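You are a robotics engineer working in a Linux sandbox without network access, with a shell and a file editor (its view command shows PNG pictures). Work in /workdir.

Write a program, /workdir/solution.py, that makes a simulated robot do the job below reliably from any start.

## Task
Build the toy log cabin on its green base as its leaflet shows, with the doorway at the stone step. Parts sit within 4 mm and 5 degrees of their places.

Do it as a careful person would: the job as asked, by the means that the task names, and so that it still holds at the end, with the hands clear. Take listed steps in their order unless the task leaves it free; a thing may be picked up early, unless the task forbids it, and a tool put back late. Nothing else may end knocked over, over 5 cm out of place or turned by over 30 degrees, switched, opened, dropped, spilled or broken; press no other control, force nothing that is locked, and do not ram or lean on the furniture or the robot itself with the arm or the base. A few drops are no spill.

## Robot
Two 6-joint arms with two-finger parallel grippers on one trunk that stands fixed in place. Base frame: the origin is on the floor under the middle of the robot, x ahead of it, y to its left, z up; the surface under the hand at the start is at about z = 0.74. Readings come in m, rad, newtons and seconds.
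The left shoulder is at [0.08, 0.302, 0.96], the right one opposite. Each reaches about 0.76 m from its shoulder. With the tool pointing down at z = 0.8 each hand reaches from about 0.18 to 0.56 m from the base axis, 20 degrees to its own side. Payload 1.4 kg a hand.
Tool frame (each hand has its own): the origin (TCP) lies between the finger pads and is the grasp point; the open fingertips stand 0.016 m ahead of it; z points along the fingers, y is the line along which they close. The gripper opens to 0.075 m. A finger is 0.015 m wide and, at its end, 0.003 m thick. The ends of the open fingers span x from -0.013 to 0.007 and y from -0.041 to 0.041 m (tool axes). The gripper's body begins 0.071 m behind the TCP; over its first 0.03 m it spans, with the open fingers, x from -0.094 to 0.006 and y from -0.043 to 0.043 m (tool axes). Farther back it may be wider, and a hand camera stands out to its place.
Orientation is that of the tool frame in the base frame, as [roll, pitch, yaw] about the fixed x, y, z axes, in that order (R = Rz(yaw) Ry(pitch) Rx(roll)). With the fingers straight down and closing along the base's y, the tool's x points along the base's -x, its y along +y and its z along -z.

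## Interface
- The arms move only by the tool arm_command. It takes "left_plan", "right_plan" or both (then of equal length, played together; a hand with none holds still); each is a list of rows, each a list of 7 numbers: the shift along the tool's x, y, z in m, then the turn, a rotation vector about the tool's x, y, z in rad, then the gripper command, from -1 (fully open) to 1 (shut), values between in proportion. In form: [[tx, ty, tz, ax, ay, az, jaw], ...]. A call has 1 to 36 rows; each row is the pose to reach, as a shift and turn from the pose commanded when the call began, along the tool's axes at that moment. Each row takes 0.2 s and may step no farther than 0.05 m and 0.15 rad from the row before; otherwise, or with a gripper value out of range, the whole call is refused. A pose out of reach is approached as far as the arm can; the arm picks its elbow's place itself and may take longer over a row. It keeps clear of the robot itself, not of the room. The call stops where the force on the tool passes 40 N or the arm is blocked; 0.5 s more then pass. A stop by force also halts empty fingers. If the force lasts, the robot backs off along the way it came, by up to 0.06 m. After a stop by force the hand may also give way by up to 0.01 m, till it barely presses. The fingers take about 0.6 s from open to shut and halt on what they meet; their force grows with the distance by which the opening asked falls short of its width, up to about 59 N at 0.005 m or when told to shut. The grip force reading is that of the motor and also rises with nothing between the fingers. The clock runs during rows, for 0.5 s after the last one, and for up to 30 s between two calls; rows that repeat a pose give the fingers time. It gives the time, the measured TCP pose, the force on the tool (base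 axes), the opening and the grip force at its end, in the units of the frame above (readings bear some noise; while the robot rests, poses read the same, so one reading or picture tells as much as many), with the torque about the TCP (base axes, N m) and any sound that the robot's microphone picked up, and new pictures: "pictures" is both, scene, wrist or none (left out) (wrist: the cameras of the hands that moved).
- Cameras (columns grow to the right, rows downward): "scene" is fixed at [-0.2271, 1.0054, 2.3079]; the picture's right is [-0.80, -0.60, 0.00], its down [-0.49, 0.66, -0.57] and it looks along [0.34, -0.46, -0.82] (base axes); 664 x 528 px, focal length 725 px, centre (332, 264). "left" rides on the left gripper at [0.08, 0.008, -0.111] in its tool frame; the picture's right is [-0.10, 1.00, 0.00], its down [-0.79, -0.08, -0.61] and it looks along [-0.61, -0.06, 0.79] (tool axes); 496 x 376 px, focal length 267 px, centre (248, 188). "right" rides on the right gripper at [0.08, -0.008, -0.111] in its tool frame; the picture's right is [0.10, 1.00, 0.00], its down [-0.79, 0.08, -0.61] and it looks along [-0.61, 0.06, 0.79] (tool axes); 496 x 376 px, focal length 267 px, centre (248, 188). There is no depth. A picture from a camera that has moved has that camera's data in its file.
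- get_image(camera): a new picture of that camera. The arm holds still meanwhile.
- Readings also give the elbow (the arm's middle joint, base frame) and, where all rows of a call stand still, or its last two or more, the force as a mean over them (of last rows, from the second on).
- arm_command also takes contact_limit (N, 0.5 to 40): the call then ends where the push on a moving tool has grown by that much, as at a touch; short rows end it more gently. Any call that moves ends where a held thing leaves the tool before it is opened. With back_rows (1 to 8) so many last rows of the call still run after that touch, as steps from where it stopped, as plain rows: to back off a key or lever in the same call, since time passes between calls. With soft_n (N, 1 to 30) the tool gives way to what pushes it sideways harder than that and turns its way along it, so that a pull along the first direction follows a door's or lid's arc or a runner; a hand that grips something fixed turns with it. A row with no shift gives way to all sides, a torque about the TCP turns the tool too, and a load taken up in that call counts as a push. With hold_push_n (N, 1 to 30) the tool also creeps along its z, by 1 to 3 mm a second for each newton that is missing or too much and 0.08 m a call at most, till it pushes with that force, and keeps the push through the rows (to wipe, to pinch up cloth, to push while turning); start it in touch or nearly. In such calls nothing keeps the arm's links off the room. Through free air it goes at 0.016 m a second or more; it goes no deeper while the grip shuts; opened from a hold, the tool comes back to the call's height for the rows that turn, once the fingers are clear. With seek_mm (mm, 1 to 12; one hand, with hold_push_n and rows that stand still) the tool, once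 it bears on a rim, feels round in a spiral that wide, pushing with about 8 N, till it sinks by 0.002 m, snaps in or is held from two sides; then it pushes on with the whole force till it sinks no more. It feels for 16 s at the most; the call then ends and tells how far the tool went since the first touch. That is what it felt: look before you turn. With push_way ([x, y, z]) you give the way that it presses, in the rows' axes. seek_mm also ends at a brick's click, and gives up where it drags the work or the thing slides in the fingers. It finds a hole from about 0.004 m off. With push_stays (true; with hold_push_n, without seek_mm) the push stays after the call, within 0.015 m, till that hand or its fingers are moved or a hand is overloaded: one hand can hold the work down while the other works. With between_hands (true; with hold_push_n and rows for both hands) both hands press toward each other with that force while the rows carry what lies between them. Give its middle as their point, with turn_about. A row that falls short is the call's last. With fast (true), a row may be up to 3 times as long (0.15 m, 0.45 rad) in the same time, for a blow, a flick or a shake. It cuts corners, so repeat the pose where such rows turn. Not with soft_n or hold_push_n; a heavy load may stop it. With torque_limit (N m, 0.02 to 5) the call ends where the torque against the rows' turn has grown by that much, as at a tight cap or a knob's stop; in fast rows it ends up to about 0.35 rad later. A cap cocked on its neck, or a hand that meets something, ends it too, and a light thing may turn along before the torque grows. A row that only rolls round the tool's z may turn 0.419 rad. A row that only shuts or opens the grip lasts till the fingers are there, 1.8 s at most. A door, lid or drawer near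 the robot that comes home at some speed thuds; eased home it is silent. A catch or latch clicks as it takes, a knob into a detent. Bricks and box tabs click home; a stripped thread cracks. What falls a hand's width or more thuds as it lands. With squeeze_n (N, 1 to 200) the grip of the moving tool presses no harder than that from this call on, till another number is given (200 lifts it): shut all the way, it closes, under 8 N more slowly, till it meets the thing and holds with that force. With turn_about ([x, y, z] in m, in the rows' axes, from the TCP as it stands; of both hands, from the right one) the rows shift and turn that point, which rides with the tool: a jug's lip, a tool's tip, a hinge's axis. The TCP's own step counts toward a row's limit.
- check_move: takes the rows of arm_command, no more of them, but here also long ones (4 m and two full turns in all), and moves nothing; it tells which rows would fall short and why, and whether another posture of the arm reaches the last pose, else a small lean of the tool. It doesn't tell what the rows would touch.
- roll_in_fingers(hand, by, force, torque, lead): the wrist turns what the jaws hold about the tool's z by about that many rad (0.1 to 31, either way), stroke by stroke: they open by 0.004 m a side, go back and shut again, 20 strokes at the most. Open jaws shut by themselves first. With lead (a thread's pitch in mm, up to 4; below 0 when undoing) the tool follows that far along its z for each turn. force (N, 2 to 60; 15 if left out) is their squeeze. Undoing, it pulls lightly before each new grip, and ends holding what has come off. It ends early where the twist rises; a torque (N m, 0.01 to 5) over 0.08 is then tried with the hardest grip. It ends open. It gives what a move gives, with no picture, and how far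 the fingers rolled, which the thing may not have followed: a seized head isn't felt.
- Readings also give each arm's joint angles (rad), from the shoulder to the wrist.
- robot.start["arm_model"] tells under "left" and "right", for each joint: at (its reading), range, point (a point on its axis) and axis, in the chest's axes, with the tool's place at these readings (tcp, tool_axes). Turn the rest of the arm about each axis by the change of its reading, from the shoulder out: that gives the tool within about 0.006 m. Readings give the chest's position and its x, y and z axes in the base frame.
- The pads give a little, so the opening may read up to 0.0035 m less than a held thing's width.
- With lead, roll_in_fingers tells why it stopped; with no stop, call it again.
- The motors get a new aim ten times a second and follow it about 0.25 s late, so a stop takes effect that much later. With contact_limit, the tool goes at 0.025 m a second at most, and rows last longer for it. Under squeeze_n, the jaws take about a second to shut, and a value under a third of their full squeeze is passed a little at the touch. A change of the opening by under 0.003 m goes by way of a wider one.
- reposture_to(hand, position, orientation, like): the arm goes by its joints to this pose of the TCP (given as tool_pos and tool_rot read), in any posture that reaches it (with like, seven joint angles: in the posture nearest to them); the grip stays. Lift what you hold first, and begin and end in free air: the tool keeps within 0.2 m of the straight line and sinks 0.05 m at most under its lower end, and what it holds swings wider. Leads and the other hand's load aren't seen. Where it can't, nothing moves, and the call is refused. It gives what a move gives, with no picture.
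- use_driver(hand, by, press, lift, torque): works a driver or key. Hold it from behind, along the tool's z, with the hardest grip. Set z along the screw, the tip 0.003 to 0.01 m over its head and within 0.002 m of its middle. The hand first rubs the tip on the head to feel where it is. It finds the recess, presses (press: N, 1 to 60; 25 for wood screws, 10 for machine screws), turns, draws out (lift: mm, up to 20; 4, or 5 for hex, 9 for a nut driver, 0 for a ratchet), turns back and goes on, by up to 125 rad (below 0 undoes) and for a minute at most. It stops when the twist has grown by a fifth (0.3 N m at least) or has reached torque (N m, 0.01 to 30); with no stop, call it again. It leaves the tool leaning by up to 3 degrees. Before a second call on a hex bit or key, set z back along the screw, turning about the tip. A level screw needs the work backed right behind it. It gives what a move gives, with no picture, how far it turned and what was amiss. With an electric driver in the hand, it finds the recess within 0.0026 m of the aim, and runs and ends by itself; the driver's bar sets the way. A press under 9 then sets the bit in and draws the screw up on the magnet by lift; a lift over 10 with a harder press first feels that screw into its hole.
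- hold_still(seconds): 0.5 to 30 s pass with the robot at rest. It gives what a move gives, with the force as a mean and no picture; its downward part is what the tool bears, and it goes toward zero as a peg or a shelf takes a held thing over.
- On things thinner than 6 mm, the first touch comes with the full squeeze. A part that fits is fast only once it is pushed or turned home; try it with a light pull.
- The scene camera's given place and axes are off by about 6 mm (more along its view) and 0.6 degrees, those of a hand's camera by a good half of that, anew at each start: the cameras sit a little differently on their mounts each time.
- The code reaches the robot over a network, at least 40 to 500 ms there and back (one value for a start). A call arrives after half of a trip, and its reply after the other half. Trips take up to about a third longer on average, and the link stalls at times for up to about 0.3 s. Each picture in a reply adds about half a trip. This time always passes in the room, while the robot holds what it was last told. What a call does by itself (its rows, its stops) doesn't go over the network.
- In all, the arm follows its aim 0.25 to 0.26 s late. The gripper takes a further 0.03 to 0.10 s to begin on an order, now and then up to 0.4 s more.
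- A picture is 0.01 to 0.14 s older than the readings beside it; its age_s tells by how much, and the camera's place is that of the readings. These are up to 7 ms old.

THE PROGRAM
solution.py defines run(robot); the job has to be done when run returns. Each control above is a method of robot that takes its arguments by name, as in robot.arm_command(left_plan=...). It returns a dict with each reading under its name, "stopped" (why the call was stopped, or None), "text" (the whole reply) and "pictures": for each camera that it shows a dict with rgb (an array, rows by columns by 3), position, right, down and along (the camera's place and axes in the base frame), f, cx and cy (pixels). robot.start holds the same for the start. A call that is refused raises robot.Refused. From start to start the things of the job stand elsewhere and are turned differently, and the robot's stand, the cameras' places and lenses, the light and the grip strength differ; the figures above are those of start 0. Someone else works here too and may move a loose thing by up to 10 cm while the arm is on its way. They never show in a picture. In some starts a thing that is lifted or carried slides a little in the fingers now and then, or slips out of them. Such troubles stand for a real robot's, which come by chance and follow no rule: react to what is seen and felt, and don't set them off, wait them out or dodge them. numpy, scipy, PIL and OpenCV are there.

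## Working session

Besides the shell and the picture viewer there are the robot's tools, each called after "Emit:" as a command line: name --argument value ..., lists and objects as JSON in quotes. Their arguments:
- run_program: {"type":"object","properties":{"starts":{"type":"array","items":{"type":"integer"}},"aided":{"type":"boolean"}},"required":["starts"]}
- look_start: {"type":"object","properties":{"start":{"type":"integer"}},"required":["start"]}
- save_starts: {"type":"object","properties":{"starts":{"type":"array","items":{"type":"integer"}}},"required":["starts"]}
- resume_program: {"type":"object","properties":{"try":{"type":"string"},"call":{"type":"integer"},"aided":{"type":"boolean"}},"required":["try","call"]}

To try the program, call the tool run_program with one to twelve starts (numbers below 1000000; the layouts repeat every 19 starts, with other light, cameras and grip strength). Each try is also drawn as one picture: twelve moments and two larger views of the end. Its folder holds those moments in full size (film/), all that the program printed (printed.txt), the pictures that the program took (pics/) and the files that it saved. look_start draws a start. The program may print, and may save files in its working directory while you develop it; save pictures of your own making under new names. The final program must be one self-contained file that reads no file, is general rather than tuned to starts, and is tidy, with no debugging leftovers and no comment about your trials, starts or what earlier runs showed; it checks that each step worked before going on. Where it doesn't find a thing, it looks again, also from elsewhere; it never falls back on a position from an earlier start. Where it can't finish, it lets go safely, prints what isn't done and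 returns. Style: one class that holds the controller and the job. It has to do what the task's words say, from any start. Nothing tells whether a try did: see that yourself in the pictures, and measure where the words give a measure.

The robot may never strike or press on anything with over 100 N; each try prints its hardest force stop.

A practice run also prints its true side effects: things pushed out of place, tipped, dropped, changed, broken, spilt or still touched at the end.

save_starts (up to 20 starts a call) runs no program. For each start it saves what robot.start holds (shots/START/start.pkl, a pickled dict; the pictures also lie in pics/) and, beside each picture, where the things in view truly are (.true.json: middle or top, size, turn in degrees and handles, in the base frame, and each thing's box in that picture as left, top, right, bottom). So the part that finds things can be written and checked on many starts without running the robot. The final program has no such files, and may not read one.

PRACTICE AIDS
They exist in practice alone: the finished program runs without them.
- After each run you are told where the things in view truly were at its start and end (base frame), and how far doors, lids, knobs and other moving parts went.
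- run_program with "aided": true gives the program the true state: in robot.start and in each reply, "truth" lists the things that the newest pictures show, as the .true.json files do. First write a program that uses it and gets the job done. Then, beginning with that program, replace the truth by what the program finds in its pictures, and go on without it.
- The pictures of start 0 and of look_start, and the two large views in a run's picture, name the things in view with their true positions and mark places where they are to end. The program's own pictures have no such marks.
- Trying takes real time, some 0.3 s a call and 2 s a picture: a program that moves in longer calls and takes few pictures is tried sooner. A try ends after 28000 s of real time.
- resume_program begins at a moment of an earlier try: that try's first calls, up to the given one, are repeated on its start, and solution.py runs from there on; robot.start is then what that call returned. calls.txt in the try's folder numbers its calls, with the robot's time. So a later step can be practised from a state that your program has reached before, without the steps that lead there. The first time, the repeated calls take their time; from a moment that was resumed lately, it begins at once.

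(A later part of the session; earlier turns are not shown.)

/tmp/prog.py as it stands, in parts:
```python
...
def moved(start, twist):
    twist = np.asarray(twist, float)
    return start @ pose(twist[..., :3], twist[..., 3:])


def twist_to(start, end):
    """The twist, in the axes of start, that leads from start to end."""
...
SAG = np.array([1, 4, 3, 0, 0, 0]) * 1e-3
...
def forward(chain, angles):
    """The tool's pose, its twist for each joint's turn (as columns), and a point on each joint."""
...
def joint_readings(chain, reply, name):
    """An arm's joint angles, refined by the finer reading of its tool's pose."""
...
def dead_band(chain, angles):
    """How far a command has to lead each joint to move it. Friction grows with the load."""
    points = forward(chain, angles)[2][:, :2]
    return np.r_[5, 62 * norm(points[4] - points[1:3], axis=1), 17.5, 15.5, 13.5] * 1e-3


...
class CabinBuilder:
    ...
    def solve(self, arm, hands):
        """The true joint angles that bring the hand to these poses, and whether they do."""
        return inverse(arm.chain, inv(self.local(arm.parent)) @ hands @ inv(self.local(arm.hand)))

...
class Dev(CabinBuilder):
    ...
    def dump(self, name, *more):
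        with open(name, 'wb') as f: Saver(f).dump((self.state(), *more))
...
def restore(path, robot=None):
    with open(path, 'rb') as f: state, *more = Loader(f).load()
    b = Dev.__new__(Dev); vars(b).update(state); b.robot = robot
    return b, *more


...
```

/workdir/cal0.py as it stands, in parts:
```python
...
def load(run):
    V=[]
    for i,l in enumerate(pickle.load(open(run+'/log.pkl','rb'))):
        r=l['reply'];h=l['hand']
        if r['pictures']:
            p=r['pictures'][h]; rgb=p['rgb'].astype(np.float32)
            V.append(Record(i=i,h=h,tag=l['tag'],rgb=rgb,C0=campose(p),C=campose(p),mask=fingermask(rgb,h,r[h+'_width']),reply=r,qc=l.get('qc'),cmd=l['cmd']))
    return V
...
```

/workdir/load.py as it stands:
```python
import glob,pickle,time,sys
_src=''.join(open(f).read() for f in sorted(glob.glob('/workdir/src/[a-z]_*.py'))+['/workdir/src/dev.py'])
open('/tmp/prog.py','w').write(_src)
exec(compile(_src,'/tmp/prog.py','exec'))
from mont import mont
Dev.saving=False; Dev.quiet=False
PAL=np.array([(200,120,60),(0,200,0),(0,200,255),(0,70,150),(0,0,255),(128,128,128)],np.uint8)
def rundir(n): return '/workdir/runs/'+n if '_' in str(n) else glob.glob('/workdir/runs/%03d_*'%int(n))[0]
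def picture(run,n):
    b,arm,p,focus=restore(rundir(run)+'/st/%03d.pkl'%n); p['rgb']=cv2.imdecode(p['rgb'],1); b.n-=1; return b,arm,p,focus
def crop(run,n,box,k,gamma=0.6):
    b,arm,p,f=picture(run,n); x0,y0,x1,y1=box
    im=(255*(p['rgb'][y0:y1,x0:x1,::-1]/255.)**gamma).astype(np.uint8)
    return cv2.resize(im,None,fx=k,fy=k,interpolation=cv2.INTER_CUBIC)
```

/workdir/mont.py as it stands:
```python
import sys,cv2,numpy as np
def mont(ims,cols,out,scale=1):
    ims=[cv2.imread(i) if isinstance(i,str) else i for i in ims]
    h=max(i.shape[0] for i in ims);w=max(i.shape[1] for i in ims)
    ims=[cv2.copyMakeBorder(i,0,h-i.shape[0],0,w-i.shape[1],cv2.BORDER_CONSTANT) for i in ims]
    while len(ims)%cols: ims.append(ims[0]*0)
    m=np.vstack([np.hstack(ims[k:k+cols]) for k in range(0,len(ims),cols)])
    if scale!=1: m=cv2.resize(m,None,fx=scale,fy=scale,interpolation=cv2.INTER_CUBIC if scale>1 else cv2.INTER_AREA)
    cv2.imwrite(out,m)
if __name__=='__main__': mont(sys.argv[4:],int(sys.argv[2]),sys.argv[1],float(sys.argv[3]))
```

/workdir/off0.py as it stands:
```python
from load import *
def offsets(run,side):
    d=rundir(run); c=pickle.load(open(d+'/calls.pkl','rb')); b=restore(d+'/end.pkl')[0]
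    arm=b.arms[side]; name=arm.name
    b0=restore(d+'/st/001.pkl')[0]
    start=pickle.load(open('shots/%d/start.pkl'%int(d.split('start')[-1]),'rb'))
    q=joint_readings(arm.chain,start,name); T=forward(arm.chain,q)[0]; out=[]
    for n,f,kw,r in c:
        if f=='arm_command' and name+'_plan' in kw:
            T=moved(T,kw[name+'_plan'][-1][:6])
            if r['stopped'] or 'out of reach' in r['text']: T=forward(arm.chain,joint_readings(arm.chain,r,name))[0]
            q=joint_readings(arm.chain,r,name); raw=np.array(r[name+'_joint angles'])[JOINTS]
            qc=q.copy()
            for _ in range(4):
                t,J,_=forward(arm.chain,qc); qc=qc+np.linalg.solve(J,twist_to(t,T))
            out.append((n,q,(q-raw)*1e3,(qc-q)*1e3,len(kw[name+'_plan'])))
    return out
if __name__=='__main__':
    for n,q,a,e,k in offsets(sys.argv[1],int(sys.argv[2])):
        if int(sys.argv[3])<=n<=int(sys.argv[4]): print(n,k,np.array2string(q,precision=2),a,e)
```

```bash
cd /workdir && grep -n "plan\|STOP\|SLIP\|forget" runs/013_start1/log.txt | tail -32 | cut -c1-170
```

```text
248:c67 p33 plan short log left 0.2 [0.536, 0.365] (0, 0, 90, 0, 0, 0) seat 2
289:c79 p39 plan medium log right 0.0 [0.382, -0.192] (-3, 0, 0, 10, 0, 0) seat 3
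350:c97 p46 plan medium log right 0.0 [0.399, -0.31] (-3, 0, 0, 0, 0, 0) seat 4
407:c112 p53 plan short log left 1.2 [0.34, 0.478] (0, 0, 90, -20, 0, 0) seat 5
453:c128 p59 plan long log left 0.3 [0.547, 0.22] (-12, 0, 0, 10, 0, 0) seat 6
494:c141 p65 plan short log left 2.5 [0.591, 0.476] (20, 0, 0, 30, 0, 0) seat 7
542:c155 p72 plan medium log right 0.0 [0.435, -0.36] (-3, 0, 0, 10, 0, 0) seat 8
601:c175 p79 plan medium log right 0.0 [0.375, -0.261] (-3, 0, 0, 0, 0, 0) seat 9
659:c192 p87 plan long log left 0.0 [0.328, 0.292] (-12, 0, 0, 10, 0, 0) seat 10
723:c211 p95 plan long log left 0.3 [0.4, 0.205] (-12, 0, 0, 20, 0, 0) seat 11
769:c226 p101 plan gable right 0.0 [0.385, -0.515] (-14, 0, 0, 10, 0, 0) seat 12
866:c251 p112 plan gable right 0.0 [0.527, -0.493] (-14, 0, 0, 10, 0, 0) seat 13
908:c264 p118 plan ridge beam left 3.0 [0.648, 0.24] (0, 0, 90, 30, 0, 0) seat 14
1020:c287 p127 plan roof panel right 1.6 [0.565, -0.253] (0, 0, 90, 40, 0, 0) seat 15
1100:c303 p135 plan roof panel left 0.0 [0.43, 0.006] (0, 0, 90, 0, 0, 0) seat 15
1185:c318 p143 plan roof panel left 0.0 [0.428, 0.006] (0, 0, 90, 0, 0, 0) seat 15
1280:c337 p152 plan roof panel left 0.0 [0.428, 0.006] (0, 0, 90, 0, 0, 0) seat 15
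1377:c354 p161 plan roof panel left 0.0 [0.427, 0.006] (0, 0, 90, 0, 0, 0) seat 15
1455:c367 p168 plan roof panel right 6.3 [0.785, -0.275] (0, -26, 90, 50, 0, 0) seat 16
1491:c374 p171 plan roof panel right 8.6 [0.788, -0.276] (0, -26, 90, 50, 0, 0) seat 16
1500:c375 p172 plan roof panel right 9.1 [0.788, -0.276] (-38, -26, 90, 50, 0, 0) [0.51, -0.24]
1509:c376 p173 plan roof panel right 9.3 [0.788, -0.276] (0, -26, 90, 50, 0, -15) seat 16
1518:c377 p174 plan roof panel right 10.6 [0.788, -0.276] (0, -26, 90, 50, 0, 0) seat 16
1527:c378 p175 plan roof panel right 10.8 [0.788, -0.276] (-76, -26, 90, 50, 0, 0) [0.43, -0.36]
1536:c379 p176 plan roof panel right 11.1 [0.788, -0.276] (-38, -26, 90, 50, 0, 0) [0.47, -0.28]
1545:c380 p177 plan roof panel right 11.3 [0.788, -0.276] (0, -26, 90, 50, 0, -15) seat 16
1554:c381 p178 plan roof panel right 12.2 [0.788, -0.276] (-38, -26, 90, 50, 0, -15) [0.55, -0.36]
1576:c384 p180 plan roof panel right 12.6 [0.788, -0.276] (0, -26, 90, 50, 0, 0) seat 16
1617:c393 p183 plan roof panel right 12.9 [0.791, -0.273] (-76, -26, 90, 50, 0, 0) [0.51, -0.36]
1626:c394 p184 plan roof panel right 12.9 [0.79, -0.278] (-76, -26, 90, 45, 0, 0) [0.51, -0.32]
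1634:c395 p185 forget roof panel
1637:c396 p185 STOP stopped in row 2 (right hand): the force on the tool passed its limit at 40 N (the readings are from after the stop); the commanded pose is now the me
```

```bash
cd /workdir && grep -n "plan\|STOP\|SLIP\|forget" runs/013_start3/log.txt | tail -32 | cut -c1-170
```

```text
294:c77 p42 plan medium log right 0.3 [0.416, -0.19] (-3, 0, 0, 20, 0, 0) seat 3
305:c79 p43 plan medium log right 0.3 [0.431, -0.302] (-3, 0, 0, 20, 0, 0) seat 3
360:c97 p50 plan medium log right 0.0 [0.481, -0.161] (-3, 0, 0, 0, 0, 0) seat 4
411:c112 p57 plan long log left 0.8 [0.462, 0.251] (-12, 0, 0, -20, 0, 0) seat 5
464:c130 p64 plan short log left 0.3 [0.588, 0.46] (0, 0, 90, 20, 0, 0) seat 6
515:c146 p71 plan short log left 0.8 [0.613, 0.357] (0, 0, 90, 30, 0, 0) seat 7
564:c160 p78 plan medium log right 0.3 [0.402, -0.36] (-3, 0, 0, 20, 0, 0) seat 8
612:c176 p84 plan medium log right 0.0 [0.38, -0.249] (-3, 0, 0, 0, 0, 0) seat 9
655:c189 p90 plan long log left 0.9 [0.352, 0.238] (-12, 0, 0, -20, 0, 0) seat 10
703:c205 p96 plan long log left 0.0 [0.576, 0.268] (-12, 0, 0, 10, 0, 0) seat 11
762:c223 p104 plan gable right 0.4 [0.388, -0.426] (-14, 0, 0, 20, 0, 0) seat 12
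857:c247 p119 plan gable left 0.0 [0.31, 0.038] (-14, 0, 0, 10, 0, 0) seat 12
988:c282 p140 plan gable right 0.3 [0.37, -0.544] (-14, 0, 0, 20, 0, 0) seat 13
1055:c300 p149 plan gable right 0.0 [0.459, -0.067] (-14, 0, 0, 0, 0, 0) seat 13
1102:c314 p156 plan ridge beam left 8.5 [0.645, 0.044] (-14, 0, 0, 45, 0, 30) seat 14
1415:c407 p191 plan gable right 0.0 [0.459, -0.071] (-14, 0, 0, 0, 0, 0) seat 13
1490:c429 p201 plan ridge beam right 0.1 [0.381, -0.254] (-14, 0, 0, 10, 0, 0) seat 14
1566:c454 p210 plan roof panel right 2.7 [0.646, -0.424] (0, 0, 90, 50, 0, 0) seat 15
1575:c455 p211 plan roof panel right 3.3 [0.646, -0.424] (0, -15, 90, 50, 0, 0) seat 15
1584:c456 p212 plan roof panel right 3.5 [0.644, -0.424] (0, -15, 90, 45, 0, 0) seat 15
1715:c491 p225 plan roof panel right 2.7 [0.503, -0.019] (0, 0, 90, 50, 0, 0) seat 15
1727:c492 p226 plan roof panel right 3.2 [0.502, -0.019] (0, 0, 90, 55, 0, 0) seat 15
1739:c493 p227 plan roof panel right 3.3 [0.502, -0.019] (0, -15, 90, 50, 0, 0) seat 15
1816:c513 p236 plan roof panel right 2.7 [0.503, -0.019] (0, 0, 90, 50, 0, 0) seat 15
1828:c514 p237 plan roof panel right 3.2 [0.503, -0.019] (0, 0, 90, 55, 0, 0) seat 15
1891:c530 p244 plan roof panel right 0.8 [0.651, -0.183] (0, 0, 90, 30, 0, 0) seat 16
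1942:c546 p251 plan chimney left 0.8 [0.297, 0.23] (0, 0, 0, -20, 0, 0) seat 17
2161:c623 p280 plan roof panel right 2.8 [0.505, -0.02] (0, 0, 90, 50, 0, 0) seat 15
2259:c652 p291 forget chimney
2273:c654 p293 plan roof panel right 2.8 [0.505, -0.018] (0, 0, 90, 50, 0, 0) seat 15
2285:c655 p294 plan roof panel right 3.2 [0.505, -0.018] (0, 0, 90, 55, 0, 0) seat 15
2355:c676 p303 plan roof panel right 2.8 [0.504, -0.019] (0, 0, 90, 50, 0, 0) seat 15
```

```bash
cd /workdir && sed -n '1455,1510p;1576,1640p' runs/013_start1/log.txt | cut -c1-200
```

```text
c367 p168 plan roof panel right 6.3 [0.785, -0.275] (0, -26, 90, 50, 0, 0) seat 16
c367 p168 travel 1 0
c368 p168 drive 14 [-1 -1  1  1  1  1] [ 1.7 -8.  -4.4  2.2 -1.5 -4.3] 
c368 p168 travel 1 0
c369 p168 drive 20 [ 1  1  1 -1 -1  1] [ 0.1 -2.2 42.9  3.8  0.   6.7] 
c369 p169 fit han:0.28 roo:0.35
c369 p169 refit roof panel 0.65 [-1.5 -2.9 -0.   0.   0.1 -0.2]
c369 p169 refit roof panel 0.62 [-1.3 -1.7 -0.   0.1  0.1 -0.2]
c369 p169 refit roof panel 0.43 [-3.  -0.6 -0.   0.2  0.   0.2]
c369 p169 seen right 1.3s [-0.8  0.6  0.4 -0.1 -0.1  0.2]
c369 p169 miss [-19.2  -4.3  -0.4   0.6  -2.4  -0.9] [-2.7 -1.1 -0.1  0.2 -0.8 -0.3]
c369 p169 miss [-19.2  -4.3  -0.4   0.6  -2.4  -0.9] [-2.7 -1.1 -0.1  0.2 -0.8 -0.3]
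c370 p169 drive 5 [ 0  0 -1 -1  1 -1] [ -0.   -0.  -33.4   6.9  -6.6  -2.2] 
c370 p169 miss [18.   0.9  5.9 -0.3  2.5  0.5] [ 2.6  0.2  0.8 -0.1  0.8  0.2]
c371 p169 drive 5 [0 1 0 1 1 1] [-0.   3.9 -0.  -2.8 -1.2  0.9] 
c371 p169 miss [ 1.2  0.1 -0.4 -0.2  0.6  0.1] [ 0.2  0.  -0.1 -0.1  0.2  0. ]
c372 p169 drive 1 [0 0 0 0 0 0] [-0. -0. -0.  0. -0. -0.] 
c372 p170 fit han:0.27 roo:0.39
c372 p170 refit roof panel 0.42 [-0.3 -1.  -0.   0.1  0.   0.4]
c372 p170 refit roof panel 0.41 [-0.4 -0.3 -0.   0.1  0.   0.4]
c372 p170 refit roof panel 0.42 [-1.9 -0.2 -0.   0.1  0.   0.5]
c372 p170 refit roof panel 0.4 [ 0.9 -0.4 -0.   0.1  0.   0.4]
c372 p170 seen right 1.6s [-0.  0.  0. -0. -0.  0.]
c372 p170 miss [ 9.4  0.7  2.2 -0.2  1.4  0.2] [ 1.3  0.2  0.3 -0.1  0.5  0.1]
c372 p170 miss [ 9.4  0.7  2.2 -0.2  1.4  0.2] [ 1.3  0.2  0.3 -0.1  0.5  0.1]
c373 p170 drive 4 [0 0 1 0 1 0] [ -0.    0.  -11.8   0.    0.4  -0. ] 
c373 p170 miss [-2.3 -0.1 -0.1 -0.1 -0.2  0. ] [-0.3 -0.  -0.  -0.  -0.1  0. ]
c374 p170 drive 1 [0 0 0 0 0 0] [-0. -0.  0. -0. -0.  0.] 
c374 p171 fit han:0.27 roo:0.42
c374 p171 refit roof panel 0.41 [-0.9 -1.9  0.  -0.1  0.   0.9]
c374 p171 refit roof panel 0.41 [-0.5  0.1  0.   0.2  0.   0.4]
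c374 p171 refit roof panel 0.32 [-2.6  0.3  0.   0.1 -0.   1.1]
c374 p171 refit roof panel 0.39 [1.1 0.  0.  0.1 0.  0.2]
c374 p171 seen right 1.2s [ 0.  0.  0.  0. -0.  0.]
c374 p171 miss [-3.7 -0.1 -0.3 -0.1 -0.4 -0. ] [-0.5 -0.  -0.  -0.  -0.1 -0. ]
c374 p171 miss [-3.7 -0.1 -0.3 -0.1 -0.4 -0. ] [-0.5 -0.  -0.  -0.  -0.1 -0. ]
c374 p171 plan roof panel right 8.6 [0.788, -0.276] (0, -26, 90, 50, 0, 0) seat 16
c374 p171 travel 1 0
c375 p171 drive 7 [ 0  1 -1  1 -1  1] [ -0.   24.2 -32.2  20.    0.4   2.7] 
c375 p172 fit han:0.28 roo:0.36
c375 p172 refit roof panel 0.44 [-0.7 -3.1  0.   0.1  0.   0.1]
c375 p172 refit roof panel 0.39 [-0.5 -1.2  0.   0.2  0.   0.2]
c375 p172 refit roof panel 0.35 [-2.4 -0.7  0.   0.2  0.   0.7]
c375 p172 refit roof panel 0.35 [ 0.9 -1.1  0.   0.2  0.   0.4]
c375 p172 seen right 1.5s [ 0.  0.  0.  0. -0.  0.]
c375 p172 plan roof panel right 9.1 [0.788, -0.276] (-38, -26, 90, 50, 0, 0) [0.51, -0.24]
c375 p172 travel 1 0
c376 p172 drive 10 [ 1  1  1 -1  1  1] [ 1.7 -4.7 19.9 -1.1 -3.1  3.1] 
c376 p173 fit han:0.33 roo:0.37
c376 p173 refit roof panel 0.34 [-0.4  0.8 -0.  -0.   0.1  0.1]
c376 p173 refit roof panel 0.36 [-0.2  0.3 -0.  -0.1  0.1 -0. ]
c376 p173 refit roof panel 0.32 [-2.   1.4 -0.  -0.   0.   0.4]
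c376 p173 refit roof panel 0.39 [ 1.3  0.1 -0.  -0.1  0.1  0. ]
c376 p173 seen right 1.5s [ 0.  0.  0. -0.  0.  0.]
c376 p173 plan roof panel right 9.3 [0.788, -0.276] (0, -26, 90, 50, 0, -15) seat 16
c376 p173 travel 1 0
c384 p180 plan roof panel right 12.6 [0.788, -0.276] (0, -26, 90, 50, 0, 0) seat 16
c384 p180 travel 1 0
c385 p180 drive 10 [-1  1  1 -1 -1 -1] [ -7.8  21.3 -21.6  25.2   6.6  -0.9] 
c385 p181 fit han:0.26 roo:0.36
c385 p181 refit roof panel 0.51 [ 1.9 -3.4  0.  -0.   0.   0.6]
c385 p181 refit roof panel 0.46 [ 1.  -1.2  0.   0.1  0.   0.7]
c385 p181 refit roof panel 0.28 [-3.4 -3.4 -0.  -0.3 -0.1  3. ]
c385 p181 refit roof panel 0.42 [ 2.5 -1.3 -0.   0.1  0.   0.8]
c385 p181 seen right 1.6s [-0.3  0.5  0.8 -0.1 -0.   0. ]
c385 p181 miss [-10.2   6.2   0.3  -0.7  -1.4  -0.9] [-1.5  1.5  0.  -0.2 -0.5 -0.3]
c385 p181 miss [-10.2   6.2   0.3  -0.7  -1.4  -0.9] [-1.5  1.5  0.  -0.2 -0.5 -0.3]
c386 p181 drive 4 [ 1  0 -1 -1 -1 -1] [ -2.4  -0.  -39.9 -12.1   5.4  -0.4] 
c386 p181 miss [30.9  5.6  7.2 -1.   3.9  0.6] [ 4.4  1.4  1.  -0.3  1.3  0.2]
c387 p181 drive 6 [ 0  0  1 -1 -1  0] [ -0.    0.   41.1 -25.6   0.8   0. ] 
c387 p181 miss [-19.   -0.7  -5.8   0.4  -1.1  -0.3] [-2.7 -0.2 -0.8  0.1 -0.4 -0.1]
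c388 p181 drive 5 [ 0  0 -1  1 -1  0] [-0.  -0.  -6.8 -3.1 -1.6 -0. ] 
c388 p181 miss [9.  1.6 3.3 0.2 1.6 0.1] [1.3 0.4 0.5 0.1 0.5 0. ]
c389 p181 drive 4 [ 1  0  1 -1  1  0] [-2.4  0.   0.7 10.  -2.   0. ] 
c389 p181 miss [-8.6  0.5 -1.3  0.1 -0.6 -0.2] [-1.2  0.1 -0.2  0.  -0.2 -0.1]
c390 p181 drive 1 [0 0 0 0 0 0] [-0.  0.  0. -0. -0. -0.] 
c390 p182 fit han:0.27 roo:0.4
c390 p182 refit roof panel 0.39 [-0.9 -3.9  0.  -0.2  0.   1.4]
c390 p182 refit roof panel 0.48 [-0.4 -0.4  0.   0.2  0.   0.6]
c390 p182 refit roof panel 0.37 [-2.5  0.1  0.   0.2 -0.   1.6]
c390 p182 refit roof panel 0.23 [ 2.8 -0.6  0.  -0.6  0.  -3.3]
c390 p182 seen right 1.5s [ 2.3  0.5  0.6 -0.1  0.3  0.1]
c390 p182 miss [-12.8  -0.8  -2.2  -0.1  -0.8  -0.7] [-1.8 -0.2 -0.3 -0.  -0.3 -0.2]
c390 p182 miss [-12.8  -0.8  -2.2  -0.1  -0.8  -0.7] [-1.8 -0.2 -0.3 -0.  -0.3 -0.2]
c391 p182 drive 4 [ 0  0 -1  1 -1 -1] [-0. -0.  6. -1.  3.  0.] 
c391 p182 miss [ 9.7  1.3  6.1 -0.4  1.5  0.1] [ 1.4  0.3  0.9 -0.1  0.5  0. ]
c392 p182 drive 4 [ 0  1  0 -1 -1  0] [-0.   0.8  0.  -5.7 -3.2  0. ] 
c392 p182 miss [-0.2  0.5  0.4  0.1  0.9 -0. ] [-0.   0.1  0.1  0.   0.3 -0. ]
c393 p182 drive 1 [0 0 0 0 0 0] [-0. -0.  0. -0.  0. -0.] 
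c393 p183 fit han:0.32 roo:0.4
c393 p183 refit roof panel 0.41 [-1.7 -0.1 -0.   0.   0.  -0.2]
c393 p183 refit roof panel 0.41 [-1.5  0.5 -0.   0.1  0.  -0.1]
c393 p183 refit roof panel 0.36 [-2.7  1.1 -0.   0.1  0.   0.2]
c393 p183 refit roof panel 0.36 [-0.1  0.9 -0.   0.1  0.  -0.1]
c393 p183 seen right 1.3s [-0.  0.  0. -0. -0.  0.]
c393 p183 miss [-0.1  1.1 -0.2 -0.   1.2  0. ] [-0.   0.3 -0.  -0.   0.4  0. ]
c393 p183 miss [-0.1  1.1 -0.2 -0.   1.2  0. ] [-0.   0.3 -0.  -0.   0.4  0. ]
c393 p183 plan roof panel right 12.9 [0.791, -0.273] (-76, -26, 90, 50, 0, 0) [0.51, -0.36]
c393 p183 travel 1 0
c394 p183 drive 10 [ 1  1  1 -1  1  1] [11.6 -3.1 11.5  6.2  1.8  3.1] 
c394 p184 fit han:0.13 roo:0.46
c394 p184 refit roof panel 0.45 [-4.2  3.3 -0.  -0.1  0.  -0.4]
c394 p184 refit roof panel 0.45 [-2.8  1.3 -0.  -0.2  0.  -0.5]
c394 p184 refit roof panel 0.46 [-4.   2.  -0.  -0.2  0.  -0.4]
c394 p184 refit roof panel 0.2 [-1.5  0.7 -0.  -0.1  0.  -0.6]
c394 p184 seen right 1.4s [-2.  -0.2 -0.3 -0.  -0.3 -0. ]
c394 p184 plan roof panel right 12.9 [0.79, -0.278] (-76, -26, 90, 45, 0, 0) [0.51, -0.32]
c394 p184 travel 1 0
c395 p184 drive 7 [-1  1 -1  1  1 -1] [ -3.8 -30.8  46.6 -52.6   0.4  -1. ] 
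c395 p185 fit han:0.35 roo:0.01/0.88
c395 p185 refit roof panel 0.09 [  -0.2 -139.8    0.    -0.6    0.    -4.1]
c395 p185 refit roof panel 0.01 [ 0.1  0.  -0.   0.   0.   0.6]
c395 p185 refit roof panel 0.01 [-5.  0.  0.  0.  0.  0.]
c395 p185 refit roof panel 0.01 [ 5.8 -0.7  0.   0.   0.   0.2]
c395 p185 forget roof panel
c395 p185 seen right 1.7s [ 0. -0.  0.  0. -0. -0.]
c395 p185 travel 1 0
c396 p185 STOP stopped in row 2 (right hand): the force on the tool passed its limit at 40 N (the readings are from after the stop); the commanded pose is now the measured one []
c397 p185 drive 19 [-1 -1  1  1  1 -1] [  426.2  1559.7 -1555.5  -733.6   -72.1    75. ] True
c397 p185 travel 1 0
c398 p185 drive 4 [ 1  1 -1 -1 -1 -1] [ -1.1   1.5  -2.9  -1.9 -11.8  -9.3] 
```

```bash
cd /workdir && sed -n '1566,1600p' runs/013_start3/log.txt | cut -c1-200; python3 -c "
from mont import mont
mont(['runs/013_start1/st/%03d.jpg'%n for n in (169,171,172,173,181,183)],3,'v/a.png',0.6)"
```

```text
c454 p210 plan roof panel right 2.7 [0.646, -0.424] (0, 0, 90, 50, 0, 0) seat 15
c454 p210 travel 6 0
c455 p210 drive 21 [-1  1  1 -1 -1  1] [-11.8   6.3   7.9  -7.6  -8.6   0.4] 
c455 p211 fit han:0.47 roo:0.9 roo:0.4
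c455 p211 refit roof panel 0.41 [ 2.  -1.2  0.1  0.  -0.1  0.5]
c455 p211 refit roof panel 0.4 [ 1.5 -0.2  0.1 -0.  -0.2  0.4]
c455 p211 refit roof panel 0.21 [-1.8 -1.7 -0.  -0.1 -0.1  0.8]
c455 p211 refit roof panel 0.34 [ 2.3  0.1  0.1  0.2 -0.1  0.1]
c455 p211 seen right 1.7s [-1.1 -1.  -0.4  0.1 -0.2  0.2]
c455 p211 plan roof panel right 3.3 [0.646, -0.424] (0, -15, 90, 50, 0, 0) seat 15
c455 p211 travel 1 0
c456 p211 drive 6 [-1 -1  1 -1  1 -1] [-1.8  4.1 -2.7  1.6  1.3  3.4] 
c456 p212 fit han:0.37 roo:0.96 roo:0.48
c456 p212 refit roof panel 0.19 [-0.6 -0.5  0.  -0.   0.   0.2]
c456 p212 refit roof panel 0.46 [ 0.9  1.4  0.1  0.1 -0.1  0.1]
c456 p212 refit roof panel 0.33 [-1.8  0.1 -0.  -0.   0.1 -0.2]
c456 p212 refit roof panel 0.22 [ 2.  -0.1  0.  -0.1 -0.1  0. ]
c456 p212 seen right 1.9s [ 1.4  1.8  1.9 -0.3  0.   0.2]
c456 p212 plan roof panel right 3.5 [0.644, -0.424] (0, -15, 90, 45, 0, 0) seat 15
c456 p212 travel 1 0
c457 p212 drive 6 [ 1  1 -1  1  1 -1] [-2.5 -3.7  3.1 -5.4  0.4 -2.1] 
c457 p213 fit han:0.31 roo:0.89 roo:0.54
c457 p213 refit roof panel 0.53 [ 0.  -1.  -0.  -0.1 -0.1  0.1]
c457 p213 refit roof panel 0.53 [-0.1 -0.3 -0.  -0.1 -0.1 -0. ]
c457 p213 refit roof panel 0.17 [-5.4 -0.3 -0.  -0.  -0.1  0.2]
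c457 p213 refit roof panel 0.53 [ 0.2 -0.4 -0.  -0.1 -0.1  0. ]
c457 p213 seen right 1.3s [-1.1 -2.2 -1.4  0.3 -0.2  0. ]
c457 p213 miss [ 2.8  3.7  4.4 -0.5  0.3  0.2] [ 0.4  0.9  0.6 -0.2  0.1  0.1]
c457 p213 miss [ 2.8  3.7  4.4 -0.5  0.3  0.2] [ 0.4  0.9  0.6 -0.2  0.1  0.1]
c457 p213 miss [17.1  3.9 18.5 -0.5  0.3  0.2] [ 6.8  1.9 12.3 -0.3  0.1  0.1]
c458 p213 drive 5 [ 1  1  0 -1  0  1] [-1.4 -2.8 -0.   1.5 -0.   0.5] 
c458 p213 miss [ 0.9  0.5  1.  -0.1 -0.1 -0.1] [ 0.4  0.2  0.7 -0.1 -0.1 -0.1]
c458 p213 miss [ 0.9  0.5  1.  -0.1 -0.1 -0.1] [ 0.4  0.2  0.7 -0.1 -0.1 -0.1]
c459 p213 gripped 5.1 of 5.4
c460 p213 drive 6 [ 1 -1 -1  1  1  1] [ 1.   2.8  4.  -2.4  0.9  4.3] 
```

View /workdir/v/a.png

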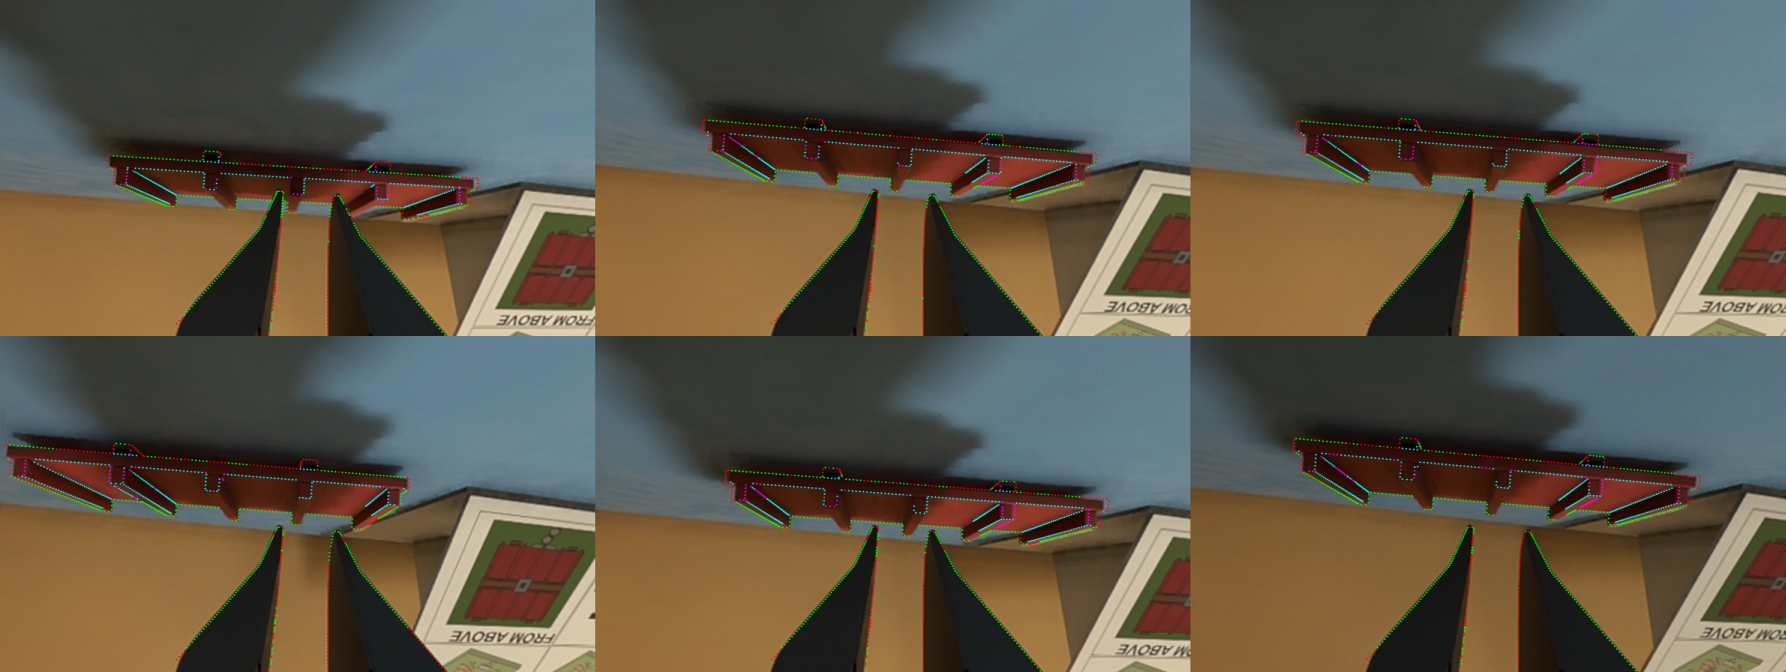

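```bash
cd /workdir && python3 off0.py 013_start1 1 366 398 | cut -c1-150; python3 - <<'E'
import pickle
c=pickle.load(open('runs/013_start1/calls.pkl','rb'))
for n,f,kw,r in c:
    if n in (386,395,396): print(n,f,r['text'][:900]); print()
E
```

```text
369 20 [-0.01  1.33  0.7   0.23  1.39 -0.14] [-1.2  0.1 -0.6 -0.5  0.3 -0.1] [  3.8  34.3 -25.4 -22.5 -15.5   7. ]
370 5 [-0.01  1.32  0.64  0.21  1.4  -0.15] [-0.6 -0.3  0.2  0.3  0.5  0.5] [  0.5   6.2  10.  -25.   22.3 -11.2]
371 5 [-0.01  1.35  0.63  0.22  1.4  -0.15] [ 0.1 -0.1 -0.   0.   0.1 -0.5] [ 0.3 28.4  4.3 20.6 20.2 12.7]
372 1 [-0.01  1.34  0.62  0.23  1.4  -0.15] [-0.9  1.1  0.3 -0.  -0.3 -1.1] [-0.   3.8 12.7 -6.   2.4  0.6]
373 4 [-0.01  1.35  0.63  0.24  1.4  -0.15] [-0.3 -0.5 -0.5 -0.2 -0.2  0. ] [ -0.6 -15.4  29.3 -11.8  19.2   0.8]
374 1 [-0.01  1.35  0.63  0.24  1.4  -0.15] [-0.8  1.1 -0.2 -0.6  0.1  0.1] [-0.5 -1.6 -8.3  2.4  2.7 -0.1]
375 7 [-0.01  1.38  0.58  0.27  1.39 -0.15] [-1.  -0.3  0.2  0.2  0.   0.4] [ -0.8   6.2  13.8  -0.8 -15.9  10.4]
376 10 [ 0.06  1.29  0.75  0.18  1.44 -0.1 ] [ 0.  -0.7 -0.7 -0.2 -0.  -0.3] [  2.3  35.7   0.4 -18.4  20.6  10.2]
377 10 [0.03 1.35 0.64 0.24 1.63 0.05] [-0.6  0.4 -0.3 -0.4 -0.1 -0.8] [ -4.3  21.6  25.2 -37.3  22.2  14.8]
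378 9 [-0.01  1.35  0.61  0.24  1.4  -0.14] [ 0.4  1.1  0.4 -0.3  0.3  0.4] [ -3.2  36.6 -22.   31.2 -19.5 -18.4]
379 10 [ 0.13  1.26  0.81  0.15  1.49 -0.06] [-0.6 -1.4 -0.4  0.   0.9 -0.2] [ -3.3  33.6   3.6 -23.4  18.   10.5]
380 11 [ 0.05  1.3   0.73  0.2   1.44 -0.11] [-0.4  0.1 -0.   0.2 -0.  -0.4] [ -0.8  22.   20.6 -31.8 -20.3 -12.2]
381 11 [0.03 1.33 0.66 0.23 1.63 0.05] [-0.6  0.3 -0.   0.1 -0.2 -0.5] [ -4.2  36.3   0.1 -24.5  21.   11.9]
382 10 [0.11 1.3  0.74 0.19 1.68 0.09] [-0.6 -0.5 -0.9 -0.2  0.7  0.1] [  1.4  24.7   9.1 -25.9  17.5  13.8]
383 2 [0.11 1.3  0.72 0.19 1.69 0.09] [-0.8  0.4  0.3  0.4 -0.4 -0. ] [  1.2   4.1 -22.7 -16.9  20.8   1.2]
384 1 [0.1  1.3  0.71 0.19 1.68 0.09] [-0.9  0.3 -0.  -0.   0.6  0.1] [ 0.  -7.9  4.3 -4.6  1.  -0.1]
385 10 [-0.02  1.38  0.59  0.28  1.4  -0.15] [-1.6  1.   0.7  0.1 -0.2 -0.6] [  1.8  11.2  39.1 -42.4 -22.1 -12.6]
386 4 [-0.01  1.36  0.53  0.25  1.39 -0.15] [-0.9  1.3  0.3 -0.3 -0.2 -0.2] [  6.4  16.6  16.5  -5.2 -20.9 -13.1]
387 6 [-0.01  1.37  0.65  0.22  1.38 -0.15] [-0.8  1.  -0.  -0.7 -0.4  0.2] [  1.9 -17.5 -23.6  13.1 -19.   -0.4]
388 5 [-0.01  1.36  0.59  0.24  1.38 -0.15] [-1.  -0.3  0.   0.1  0.6  0. ] [  1.2   9.2 -11.7  20.6 -17.    0.2]
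389 4 [-0.01  1.37  0.61  0.25  1.39 -0.15] [-1.2  1.2  0.6  0.3  0.2  0.6] [  7.6 -17.4  11.8 -22.5  18.8  -0.5]
390 1 [-0.01  1.37  0.61  0.25  1.39 -0.15] [-1.   0.7  0.1 -0.1 -0.5 -0.1] [ 1.8 -5.5 -4.5  0.4  3.7  0.6]
391 4 [-0.01  1.35  0.59  0.25  1.38 -0.16] [-0.6  0.3  0.2 -0.2 -0.4 -0.5] [  0.5  20.2 -24.5  20.1 -20.8 -13.3]
392 4 [-0.01  1.37  0.59  0.24  1.37 -0.16] [ 0.2  0.9 -0.  -0.5  0.6 -0.5] [  0.3  31.7  -4.8 -11.8 -16.1  -0.1]
393 1 [-0.01  1.37  0.6   0.23  1.37 -0.16] [-0.2  0.1  0.5  0.8 -0.4 -0.6] [ -0.6  -0.1 -10.5  11.7  -0.9   0.1]
394 10 [ 0.13  1.27  0.77  0.17  1.48 -0.08] [-1.1  0.8 -0.4 -0.4 -1.2 -0.4] [ -5.2  34.7   0.7 -20.9  16.   10.4]
395 7 [ 0.11  1.4   0.45  0.41  1.49 -0.08] [-1.  -0.3  0.3  0.5  0.9 -0. ] [ -2.2  63.4 -69.2  71.1  16.2 -12.4]
396 19 [ 0.11  1.45  0.47  0.47  1.49 -0.08] [-1.1  0.1  0.2  0.5  1.  -0.4] [ 0.  0. -0.  0.  0.  0.]
386 arm_command clock: 1417.5
left_tool_pos: [0.2513, 0.3528, 0.9605]
left_tool_rot: [3.102, -0.063, -2.932]
left_contact_force: [0.5, 0.8, -0.1]
left_moment: [-0.05, -0.09, -0.07]
left_width: 0.0747
left_grasp_force: 0.0
left_joint angles: [-0.23, -0.052, 0.0, 1.967, 1.288, 1.613, -0.021]
left_elbow: [0.063, 0.2987, 1.2222]
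right_tool_pos: [0.7677, -0.2824, 0.8322]
right_tool_rot: [-3.075, 1.012, -2.86]
right_contact_force: [-2.0, -0.8, 2.5]
right_moment: [-0.03, 0.01, -0.13]
right_width: 0.0217
right_grasp_force: 0.0
right_joint angles: [-0.007, 1.354, 0.0, 0.532, 0.251, 1.393, -0.154]
right_elbow: [0.3397, -0.2983, 1.0161]
right joints allow a turn about the tool's z of: [2.269, -1.92]
chest position: [-0.0001, 0.0001, 0.96]
chest axes: [[1.0, 0.0, 0.0], [0.0, 1.0, 0.0], [0.0, 0.0, 1.0]]

395 arm_command clock: 1452.6
left_tool_pos: [0.251, 0.353, 0.9607]
left_tool_rot: [3.1, -0.063, -2.931]
left_contact_force: [1.5, -0.8, 0.0]
left_moment: [-0.04, -0.05, -0.01]
left_width: 0.0747
left_grasp_force: 0.1
left_joint angles: [-0.23, -0.054, 0.0, 1.967, 1.29, 1.614, -0.019]
left_elbow: [0.063, 0.2987, 1.2222]
right_tool_pos: [0.7442, -0.2134, 0.8091]
right_tool_rot: [-3.122, 0.885, -2.901]
right_contact_force: [-15.4, -1.9, 0.3]
right_moment: [0.14, 0.01, 0.07]
right_width: 0.0217
right_grasp_force: 0.1
right_joint angles: [0.112, 1.4, 0.0, 0.449, 0.41, 1.489, -0.082]
right_elbow: [0.3384, -0.2695, 1.0035]
right joints allow a turn about the tool's z of: [2.094, -1.92]
chest position: [-0.0001, 0.0001, 0.96]
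chest axes: [[1.0, 0.0, 0.0], [0.0, 1.0, 0.0], [0.0, 0.0, 1.0]]

396 arm_command clock: 1455.6
left_tool_pos: [0.2514, 0.3529, 0.9607]
left_tool_rot: [3.101, -0.061, -2.93]
left_contact_force: [-0.3, 0.1, -0.5]
left_moment: [0.0, -0.01, 0.03]
left_width: 0.0747
left_grasp_force: 0.1
left_joint angles: [-0.23, -0.052, 0.0, 1.967, 1.288, 1.613, -0.019]
left_elbow: [0.063, 0.2987, 1.2222]
right_tool_pos: [0.7197, -0.2156, 0.7595]
right_tool_rot: [3.135, 0.756, -2.917]
right_contact_force: [15.3, 2.2, -3.8]
right_moment: [-0.03, 0.17, -0.01]
right_width: 0.0217
right_grasp_force: 0.0
right_joint angles: [0.112, 1.45, 0.0, 0.469, 0.469, 1.485, -0.082]
right_elbow: [0.3375, -0.2689, 0.9895]
right joints allow a turn about the tool's z of: [2.094, -1.92]
chest position: [-0.0001, 0.0001, 0.96]
chest axes: [[1.0, 0.0, 0.0], [0.0, 1.0, 0.0], [0.0, 0.0, 1.0]]
stops so far: 1, the hardest at 40 N
stopped in row 2 (right hand): the force on the tool passed its limit at 40 N (the
```

```bash
cd /workdir && cat > st0.py <<'E'
from load import *
def series(run,side):
    d=rundir(run); c=pickle.load(open(d+'/calls.pkl','rb')); b=restore(d+'/end.pkl')[0]
    arm=b.arms[side]; name=arm.name
    start=pickle.load(open('shots/%d/start.pkl'%(int(d.split('start')[-1])),'rb'))
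    q=joint_readings(arm.chain,start,name); T=forward(arm.chain,q)[0]; out=[]; qc=q.copy()
    for n,f,kw,r in c:
        if r.get('stopped'): break
        if f=='arm_command' and name+'_plan' in kw:
            rows=[qc]; q0=q
            for row in kw[name+'_plan']:
                G=moved(T,row[:6]); x=rows[-1].copy()
                for _ in range(6):
                    t,J,_=forward(arm.chain,x); x=x+np.linalg.solve(J,twist_to(t,G))
                rows.append(x)
            T=G; qc=rows[-1]
            q=joint_readings(arm.chain,r,name)
            out.append((n,q0,q,np.array(rows),r['clock']))
    return out
if __name__=='__main__':
    for n,q0,q,rows,t in series(sys.argv[1],int(sys.argv[2])):
        if n in map(int,sys.argv[3:]):
            print(n,'q0',q0.round(2).tolist(),'moved',(q-q0)*1e3,t); print((rows-q0)*1e3)
E
python3 st0.py 013_start1 1 369 370 371 373 386 387 388 389 391 395; python3 -c "
import pickle; s=pickle.load(open('/workdir/shots/1/start.pkl','rb')); print(s['arm_model']['right']['range'])"
```

```text
369 q0 [-0.32, -0.11, 2.01, 1.19, 1.55, -0.15] moved [  313.3  1441.1 -1310.8  -960.6  -162.4    12.6] 1295.2
[[   -4.9   -16.6    13.1    16.3   -21.    -17. ]
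 [   -6.6   -20.9    11.8    10.7   -15.3     5.6]
 [   12.3    64.8   -53.9   -60.6   -26.1     5.6]
 [   31.1   150.6  -119.7  -131.8   -36.9     5.6]
 [   50.    236.4  -185.5  -203.1   -47.6     5.6]
 [   68.8   322.2  -251.3  -274.3   -58.4     5.6]
 [   87.7   407.9  -317.1  -345.5   -69.1     5.6]
 [  106.6   493.7  -382.9  -416.8   -79.9     5.6]
 [  127.6   589.2  -482.3  -470.7   -89.7     8.4]
 [  148.7   684.8  -581.7  -524.6   -99.5    11.2]
 [  169.7   780.3  -681.1  -578.5  -109.3    14. ]
 [  190.8   875.8  -780.6  -632.4  -119.1    16.8]
 [  211.8   971.3  -880.   -686.3  -129.     19.6]
 [  238.1  1086.1 -1016.2  -737.5  -141.2    19.6]
 [  264.5  1200.9 -1152.5  -788.7  -153.5    19.6]
 [  290.8  1315.6 -1288.8  -839.9  -165.7    19.6]
 [  317.1  1430.4 -1425.   -891.1  -178.     19.6]
 [  317.1  1452.9 -1380.6  -937.1  -178.     19.6]
 [  317.1  1475.4 -1336.2  -983.1  -178.     19.6]
 [  317.1  1475.4 -1336.2  -983.1  -178.     19.6]
 [  317.1  1475.4 -1336.2  -983.1  -178.     19.6]]
370 q0 [-0.01, 1.33, 0.7, 0.23, 1.39, -0.14] moved [ -1.5 -10.4 -62.2 -20.2   8.2 -10.4] 1298.5
[[  3.8  34.3 -25.4 -22.5 -15.5   7. ]
 [ -1.   -4.  -24.2 -18.7  20.5 -13.6]
 [ -1.   -4.1 -33.5 -27.5  23.9 -16.3]
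 [ -1.   -4.1 -42.9 -36.4  27.2 -18.9]
 [ -1.   -4.2 -52.2 -45.2  30.5 -21.6]
 [ -1.   -4.2 -52.2 -45.2  30.5 -21.6]]
371 q0 [-0.01, 1.32, 0.64, 0.21, 1.4, -0.15] moved [-1.3 31.2 -7.2 14.8  3.6  3. ] 1300.3
[[  0.5   6.2  10.  -25.   22.3 -11.2]
 [ -1.   36.1  -3.   19.7  19.9  13.6]
 [ -1.   43.9  -3.   24.9  21.2  14.3]
 [ -1.   51.7  -3.   30.1  22.5  15. ]
 [ -1.   59.5  -3.   35.3  23.8  15.7]
 [ -1.   59.5  -3.   35.3  23.8  15.7]]
373 q0 [-0.01, 1.34, 0.62, 0.23, 1.4, -0.15] moved [-0.4 11.4 10.1 11.8  3.1 -0.8] 1304.7
[[-0.   3.8 12.7 -6.   2.4  0.6]
 [-1.  -4.  18.3  0.  20.8 -0. ]
 [-1.  -4.  28.8  0.  21.5 -0. ]
 [-1.  -3.9 39.4  0.  22.3 -0. ]
 [-1.  -3.9 39.4  0.  22.3 -0. ]]
386 q0 [-0.02, 1.38, 0.59, 0.28, 1.4, -0.15] moved [ 10.6 -20.7 -54.5 -25.4  -4.9  -5.6] 1417.5
[[  1.8  11.2  39.1 -42.4 -22.1 -12.6]
 [  7.6  -4.  -23.4 -19.3 -18.7 -13.5]
 [ 12.3  -4.  -30.7 -25.  -22.3 -16.1]
 [ 17.   -4.1 -37.9 -30.6 -25.8 -18.7]
 [ 17.   -4.1 -37.9 -30.6 -25.8 -18.7]]
387 q0 [-0.01, 1.36, 0.53, 0.25, 1.39, -0.15] moved [ -2.9  13.7 115.7 -33.4 -12.3   0.4] 1419.7
[[  6.4  16.6  16.5  -5.2 -20.9 -13.1]
 [ -1.   -4.   18.3 -12.5 -19.   -0. ]
 [ -1.   -3.9  36.8 -14.5 -22.1  -0. ]
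 [ -1.   -3.9  55.2 -16.4 -25.1  -0. ]
 [ -1.   -3.8  73.7 -18.4 -28.2  -0. ]
 [ -1.   -3.8  92.1 -20.3 -31.3  -0. ]
 [ -1.   -3.8  92.1 -20.3 -31.3  -0. ]]
388 q0 [-0.01, 1.37, 0.65, 0.22, 1.38, -0.15] moved [ -2.2 -13.3 -63.   26.8  -5.   -0.2] 1421.5
[[  1.9 -17.5 -23.6  13.1 -19.   -0.4]
 [ -1.   -4.  -19.3  19.4 -18.6  -0. ]
 [ -1.   -4.  -37.8  28.8 -19.8   0. ]
 [ -1.   -4.1 -56.2  38.1 -20.9   0. ]
 [ -1.   -4.1 -74.7  47.4 -22.    0. ]
 [ -1.   -4.1 -74.7  47.4 -22.    0. ]]
389 q0 [-0.01, 1.36, 0.59, 0.24, 1.38, -0.15] moved [ 4.8 13.4 24.6  4.1 13.6  0.5] 1423.1
[[  1.2   9.2 -11.7  20.6 -17.    0.2]
 [  8.8  -4.   13.3 -14.4  21.6   0. ]
 [ 10.6  -4.   24.8 -16.4  27.    0. ]
 [ 12.4  -3.9  36.3 -18.3  32.4   0. ]
 [ 12.4  -3.9  36.3 -18.3  32.4   0. ]]
391 q0 [-0.01, 1.37, 0.61, 0.25, 1.39, -0.15] moved [ -1.5 -24.3 -24.9   4.9  -4.9  -8.4] 1427.6
[[  1.8  -5.5  -4.5   0.4   3.7   0.6]
 [ -1.   -4.  -19.3  19.1 -20.9 -13.3]
 [ -1.   -4.  -34.3  22.  -23.3 -17.5]
 [ -1.   -4.1 -49.4  25.  -25.7 -21.8]
 [ -1.   -4.1 -49.4  25.  -25.7 -21.8]]
395 q0 [0.13, 1.27, 0.77, 0.17, 1.48, -0.08] moved [ -21.9  124.9 -320.3  235.9    7.1   -6.6] 1452.6
[[  -5.2   34.7    0.7  -20.9   16.    10.4]
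 [  -3.1   -5.7  -11.8    2.2   19.7   -4.3]
 [  -1.   -46.2  -24.4   25.3   23.4  -19. ]
 [ -12.6   18.   -85.4   72.4   23.4  -19. ]
 [ -24.1   82.2 -146.3  119.5   23.4  -19. ]
 [ -24.1  135.2 -268.   213.4   23.4  -19. ]
 [ -24.1  188.3 -389.5  307.    23.4  -19. ]
 [ -24.1  188.3 -389.5  307.    23.4  -19. ]]
[[-2.58309, 3.01942], [-1.53589, 2.05949], [0.0, 0.0], [0.03491, 3.05433], [-1.53589, 1.53589], [0.03491, 3.10669], [-2.05949, 2.05949]]
```

```bash
cd /workdir && python3 -c "
from mont import mont
mont(['runs/013_start1/st/%03d.jpg'%n for n in (184,185)],2,'v/a.png',0.6)"; ls runs/013_start1; grep -i roof runs/013_start1/*.txt | grep -v log.txt | head
```

```text
calls.pkl
calls.txt
end.pkl
film
film.png
log.txt
pics
printed.txt
solution.py
st
runs/013_start1/printed.txt:Not finished: a roof panel could not be seated. Not in place: roof panel, chimney
```

```bash
cd /workdir && cat > st1.py <<'E'
from st0 import *
R=[]
for run in ('013_start1','013_start3','013_start6','013_start8'):
    for side in (0,1):
        ch=restore(rundir(run)+'/end.pkl')[0].arms[side].chain
        for n,q0,q,rows,t in series(run,side):
            if len(rows)>8: continue
            x=q0.copy(); band=dead_band(ch,q0)
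            for r in rows[1:]: x=np.clip(x,r+SAG-band,r+SAG+band)
            R.append(np.r_[q0,(x-q0)*1e3,(q-x)*1e3,abs(rows[1]-rows[0])*1e3])
R=np.array(R); pickle.dump(R,open('/tmp/R.pkl','wb'))
np.set_printoptions(precision=1)
for lo,hi in ((0.4,0.6),(0.6,0.7),(0.7,0.8),(0.8,0.9),(0.9,1.0),(1.0,1.2),(1.2,1.5),(1.5,2.5)):
    for name,m in (('j3 moves',abs(R[:,8])>4),('j3 stays',(abs(R[:,8])<1)&(abs(R[:,6:12]).max(1)>2))):
        k=m&(R[:,2]>lo)&(R[:,2]<=hi)
        if k.sum(): print(lo,hi,name,k.sum(),'rms',np.sqrt((R[k,12:18]**2).mean(0)),'signed by j3',(R[k,12:18]*np.sign(R[k,8:9])).mean(0) if name=='j3 moves' else '')
E
python3 st1.py
```

```text
0.4 0.6 j3 moves 9 rms [ 2.3 15.  29.8 17.1  2.6  2.1] signed by j3 [-1.2 10.6  7.5  3.4 -0.4 -0.7]
0.4 0.6 j3 stays 1 rms [1.3 0.9 1.8 5.7 0.6 0.1] signed by j3 
0.6 0.7 j3 moves 15 rms [ 1.2 13.5 15.3 12.3  2.2  1.6] signed by j3 [ 0.2  2.6  0.8  4.5 -0.4 -0.4]
0.6 0.7 j3 stays 16 rms [1.2 8.3 7.7 6.8 2.7 1.2] signed by j3 
0.7 0.8 j3 moves 28 rms [ 1.9 10.4 15.8 13.8  2.4  2.2] signed by j3 [0.1 0.2 0.  5.8 0.3 0.2]
0.7 0.8 j3 stays 21 rms [0.5 9.2 7.1 6.5 1.5 0.8] signed by j3 
0.8 0.9 j3 moves 31 rms [1.9 5.3 8.4 7.3 3.3 1.9] signed by j3 [ 0.3 -2.   1.3  3.7  0.6  0.4]
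0.8 0.9 j3 stays 21 rms [2.2 4.9 3.1 5.  3.2 1.7] signed by j3 
0.9 1.0 j3 moves 33 rms [1.9 5.1 8.  8.8 2.8 2.4] signed by j3 [ 0.6 -0.6 -1.7  4.3  0.1  0.1]
0.9 1.0 j3 stays 82 rms [1.4 7.1 2.  4.1 3.  1.9] signed by j3 
1.0 1.2 j3 moves 76 rms [ 2.2  5.2 10.5 10.7  3.2  2.2] signed by j3 [ 0.5 -0.9 -0.3  4.7 -0.1  0.1]
1.0 1.2 j3 stays 124 rms [1.  5.  2.7 5.  3.1 2.6] signed by j3 
1.2 1.5 j3 moves 35 rms [2.1 5.9 8.6 7.9 2.5 2.2] signed by j3 [-0.3 -2.1  0.3  3.  -0.1 -0.1]
1.2 1.5 j3 stays 93 rms [1.6 8.4 1.4 5.9 5.1 2.1] signed by j3 
1.5 2.5 j3 moves 86 rms [3.2 3.9 4.7 7.3 3.  2.8] signed by j3 [-0.2 -1.1 -1.8  4.2 -0.1 -0.4]
1.5 2.5 j3 stays 48 rms [2.3 5.7 1.3 7.1 3.8 2.6] signed by j3 
```

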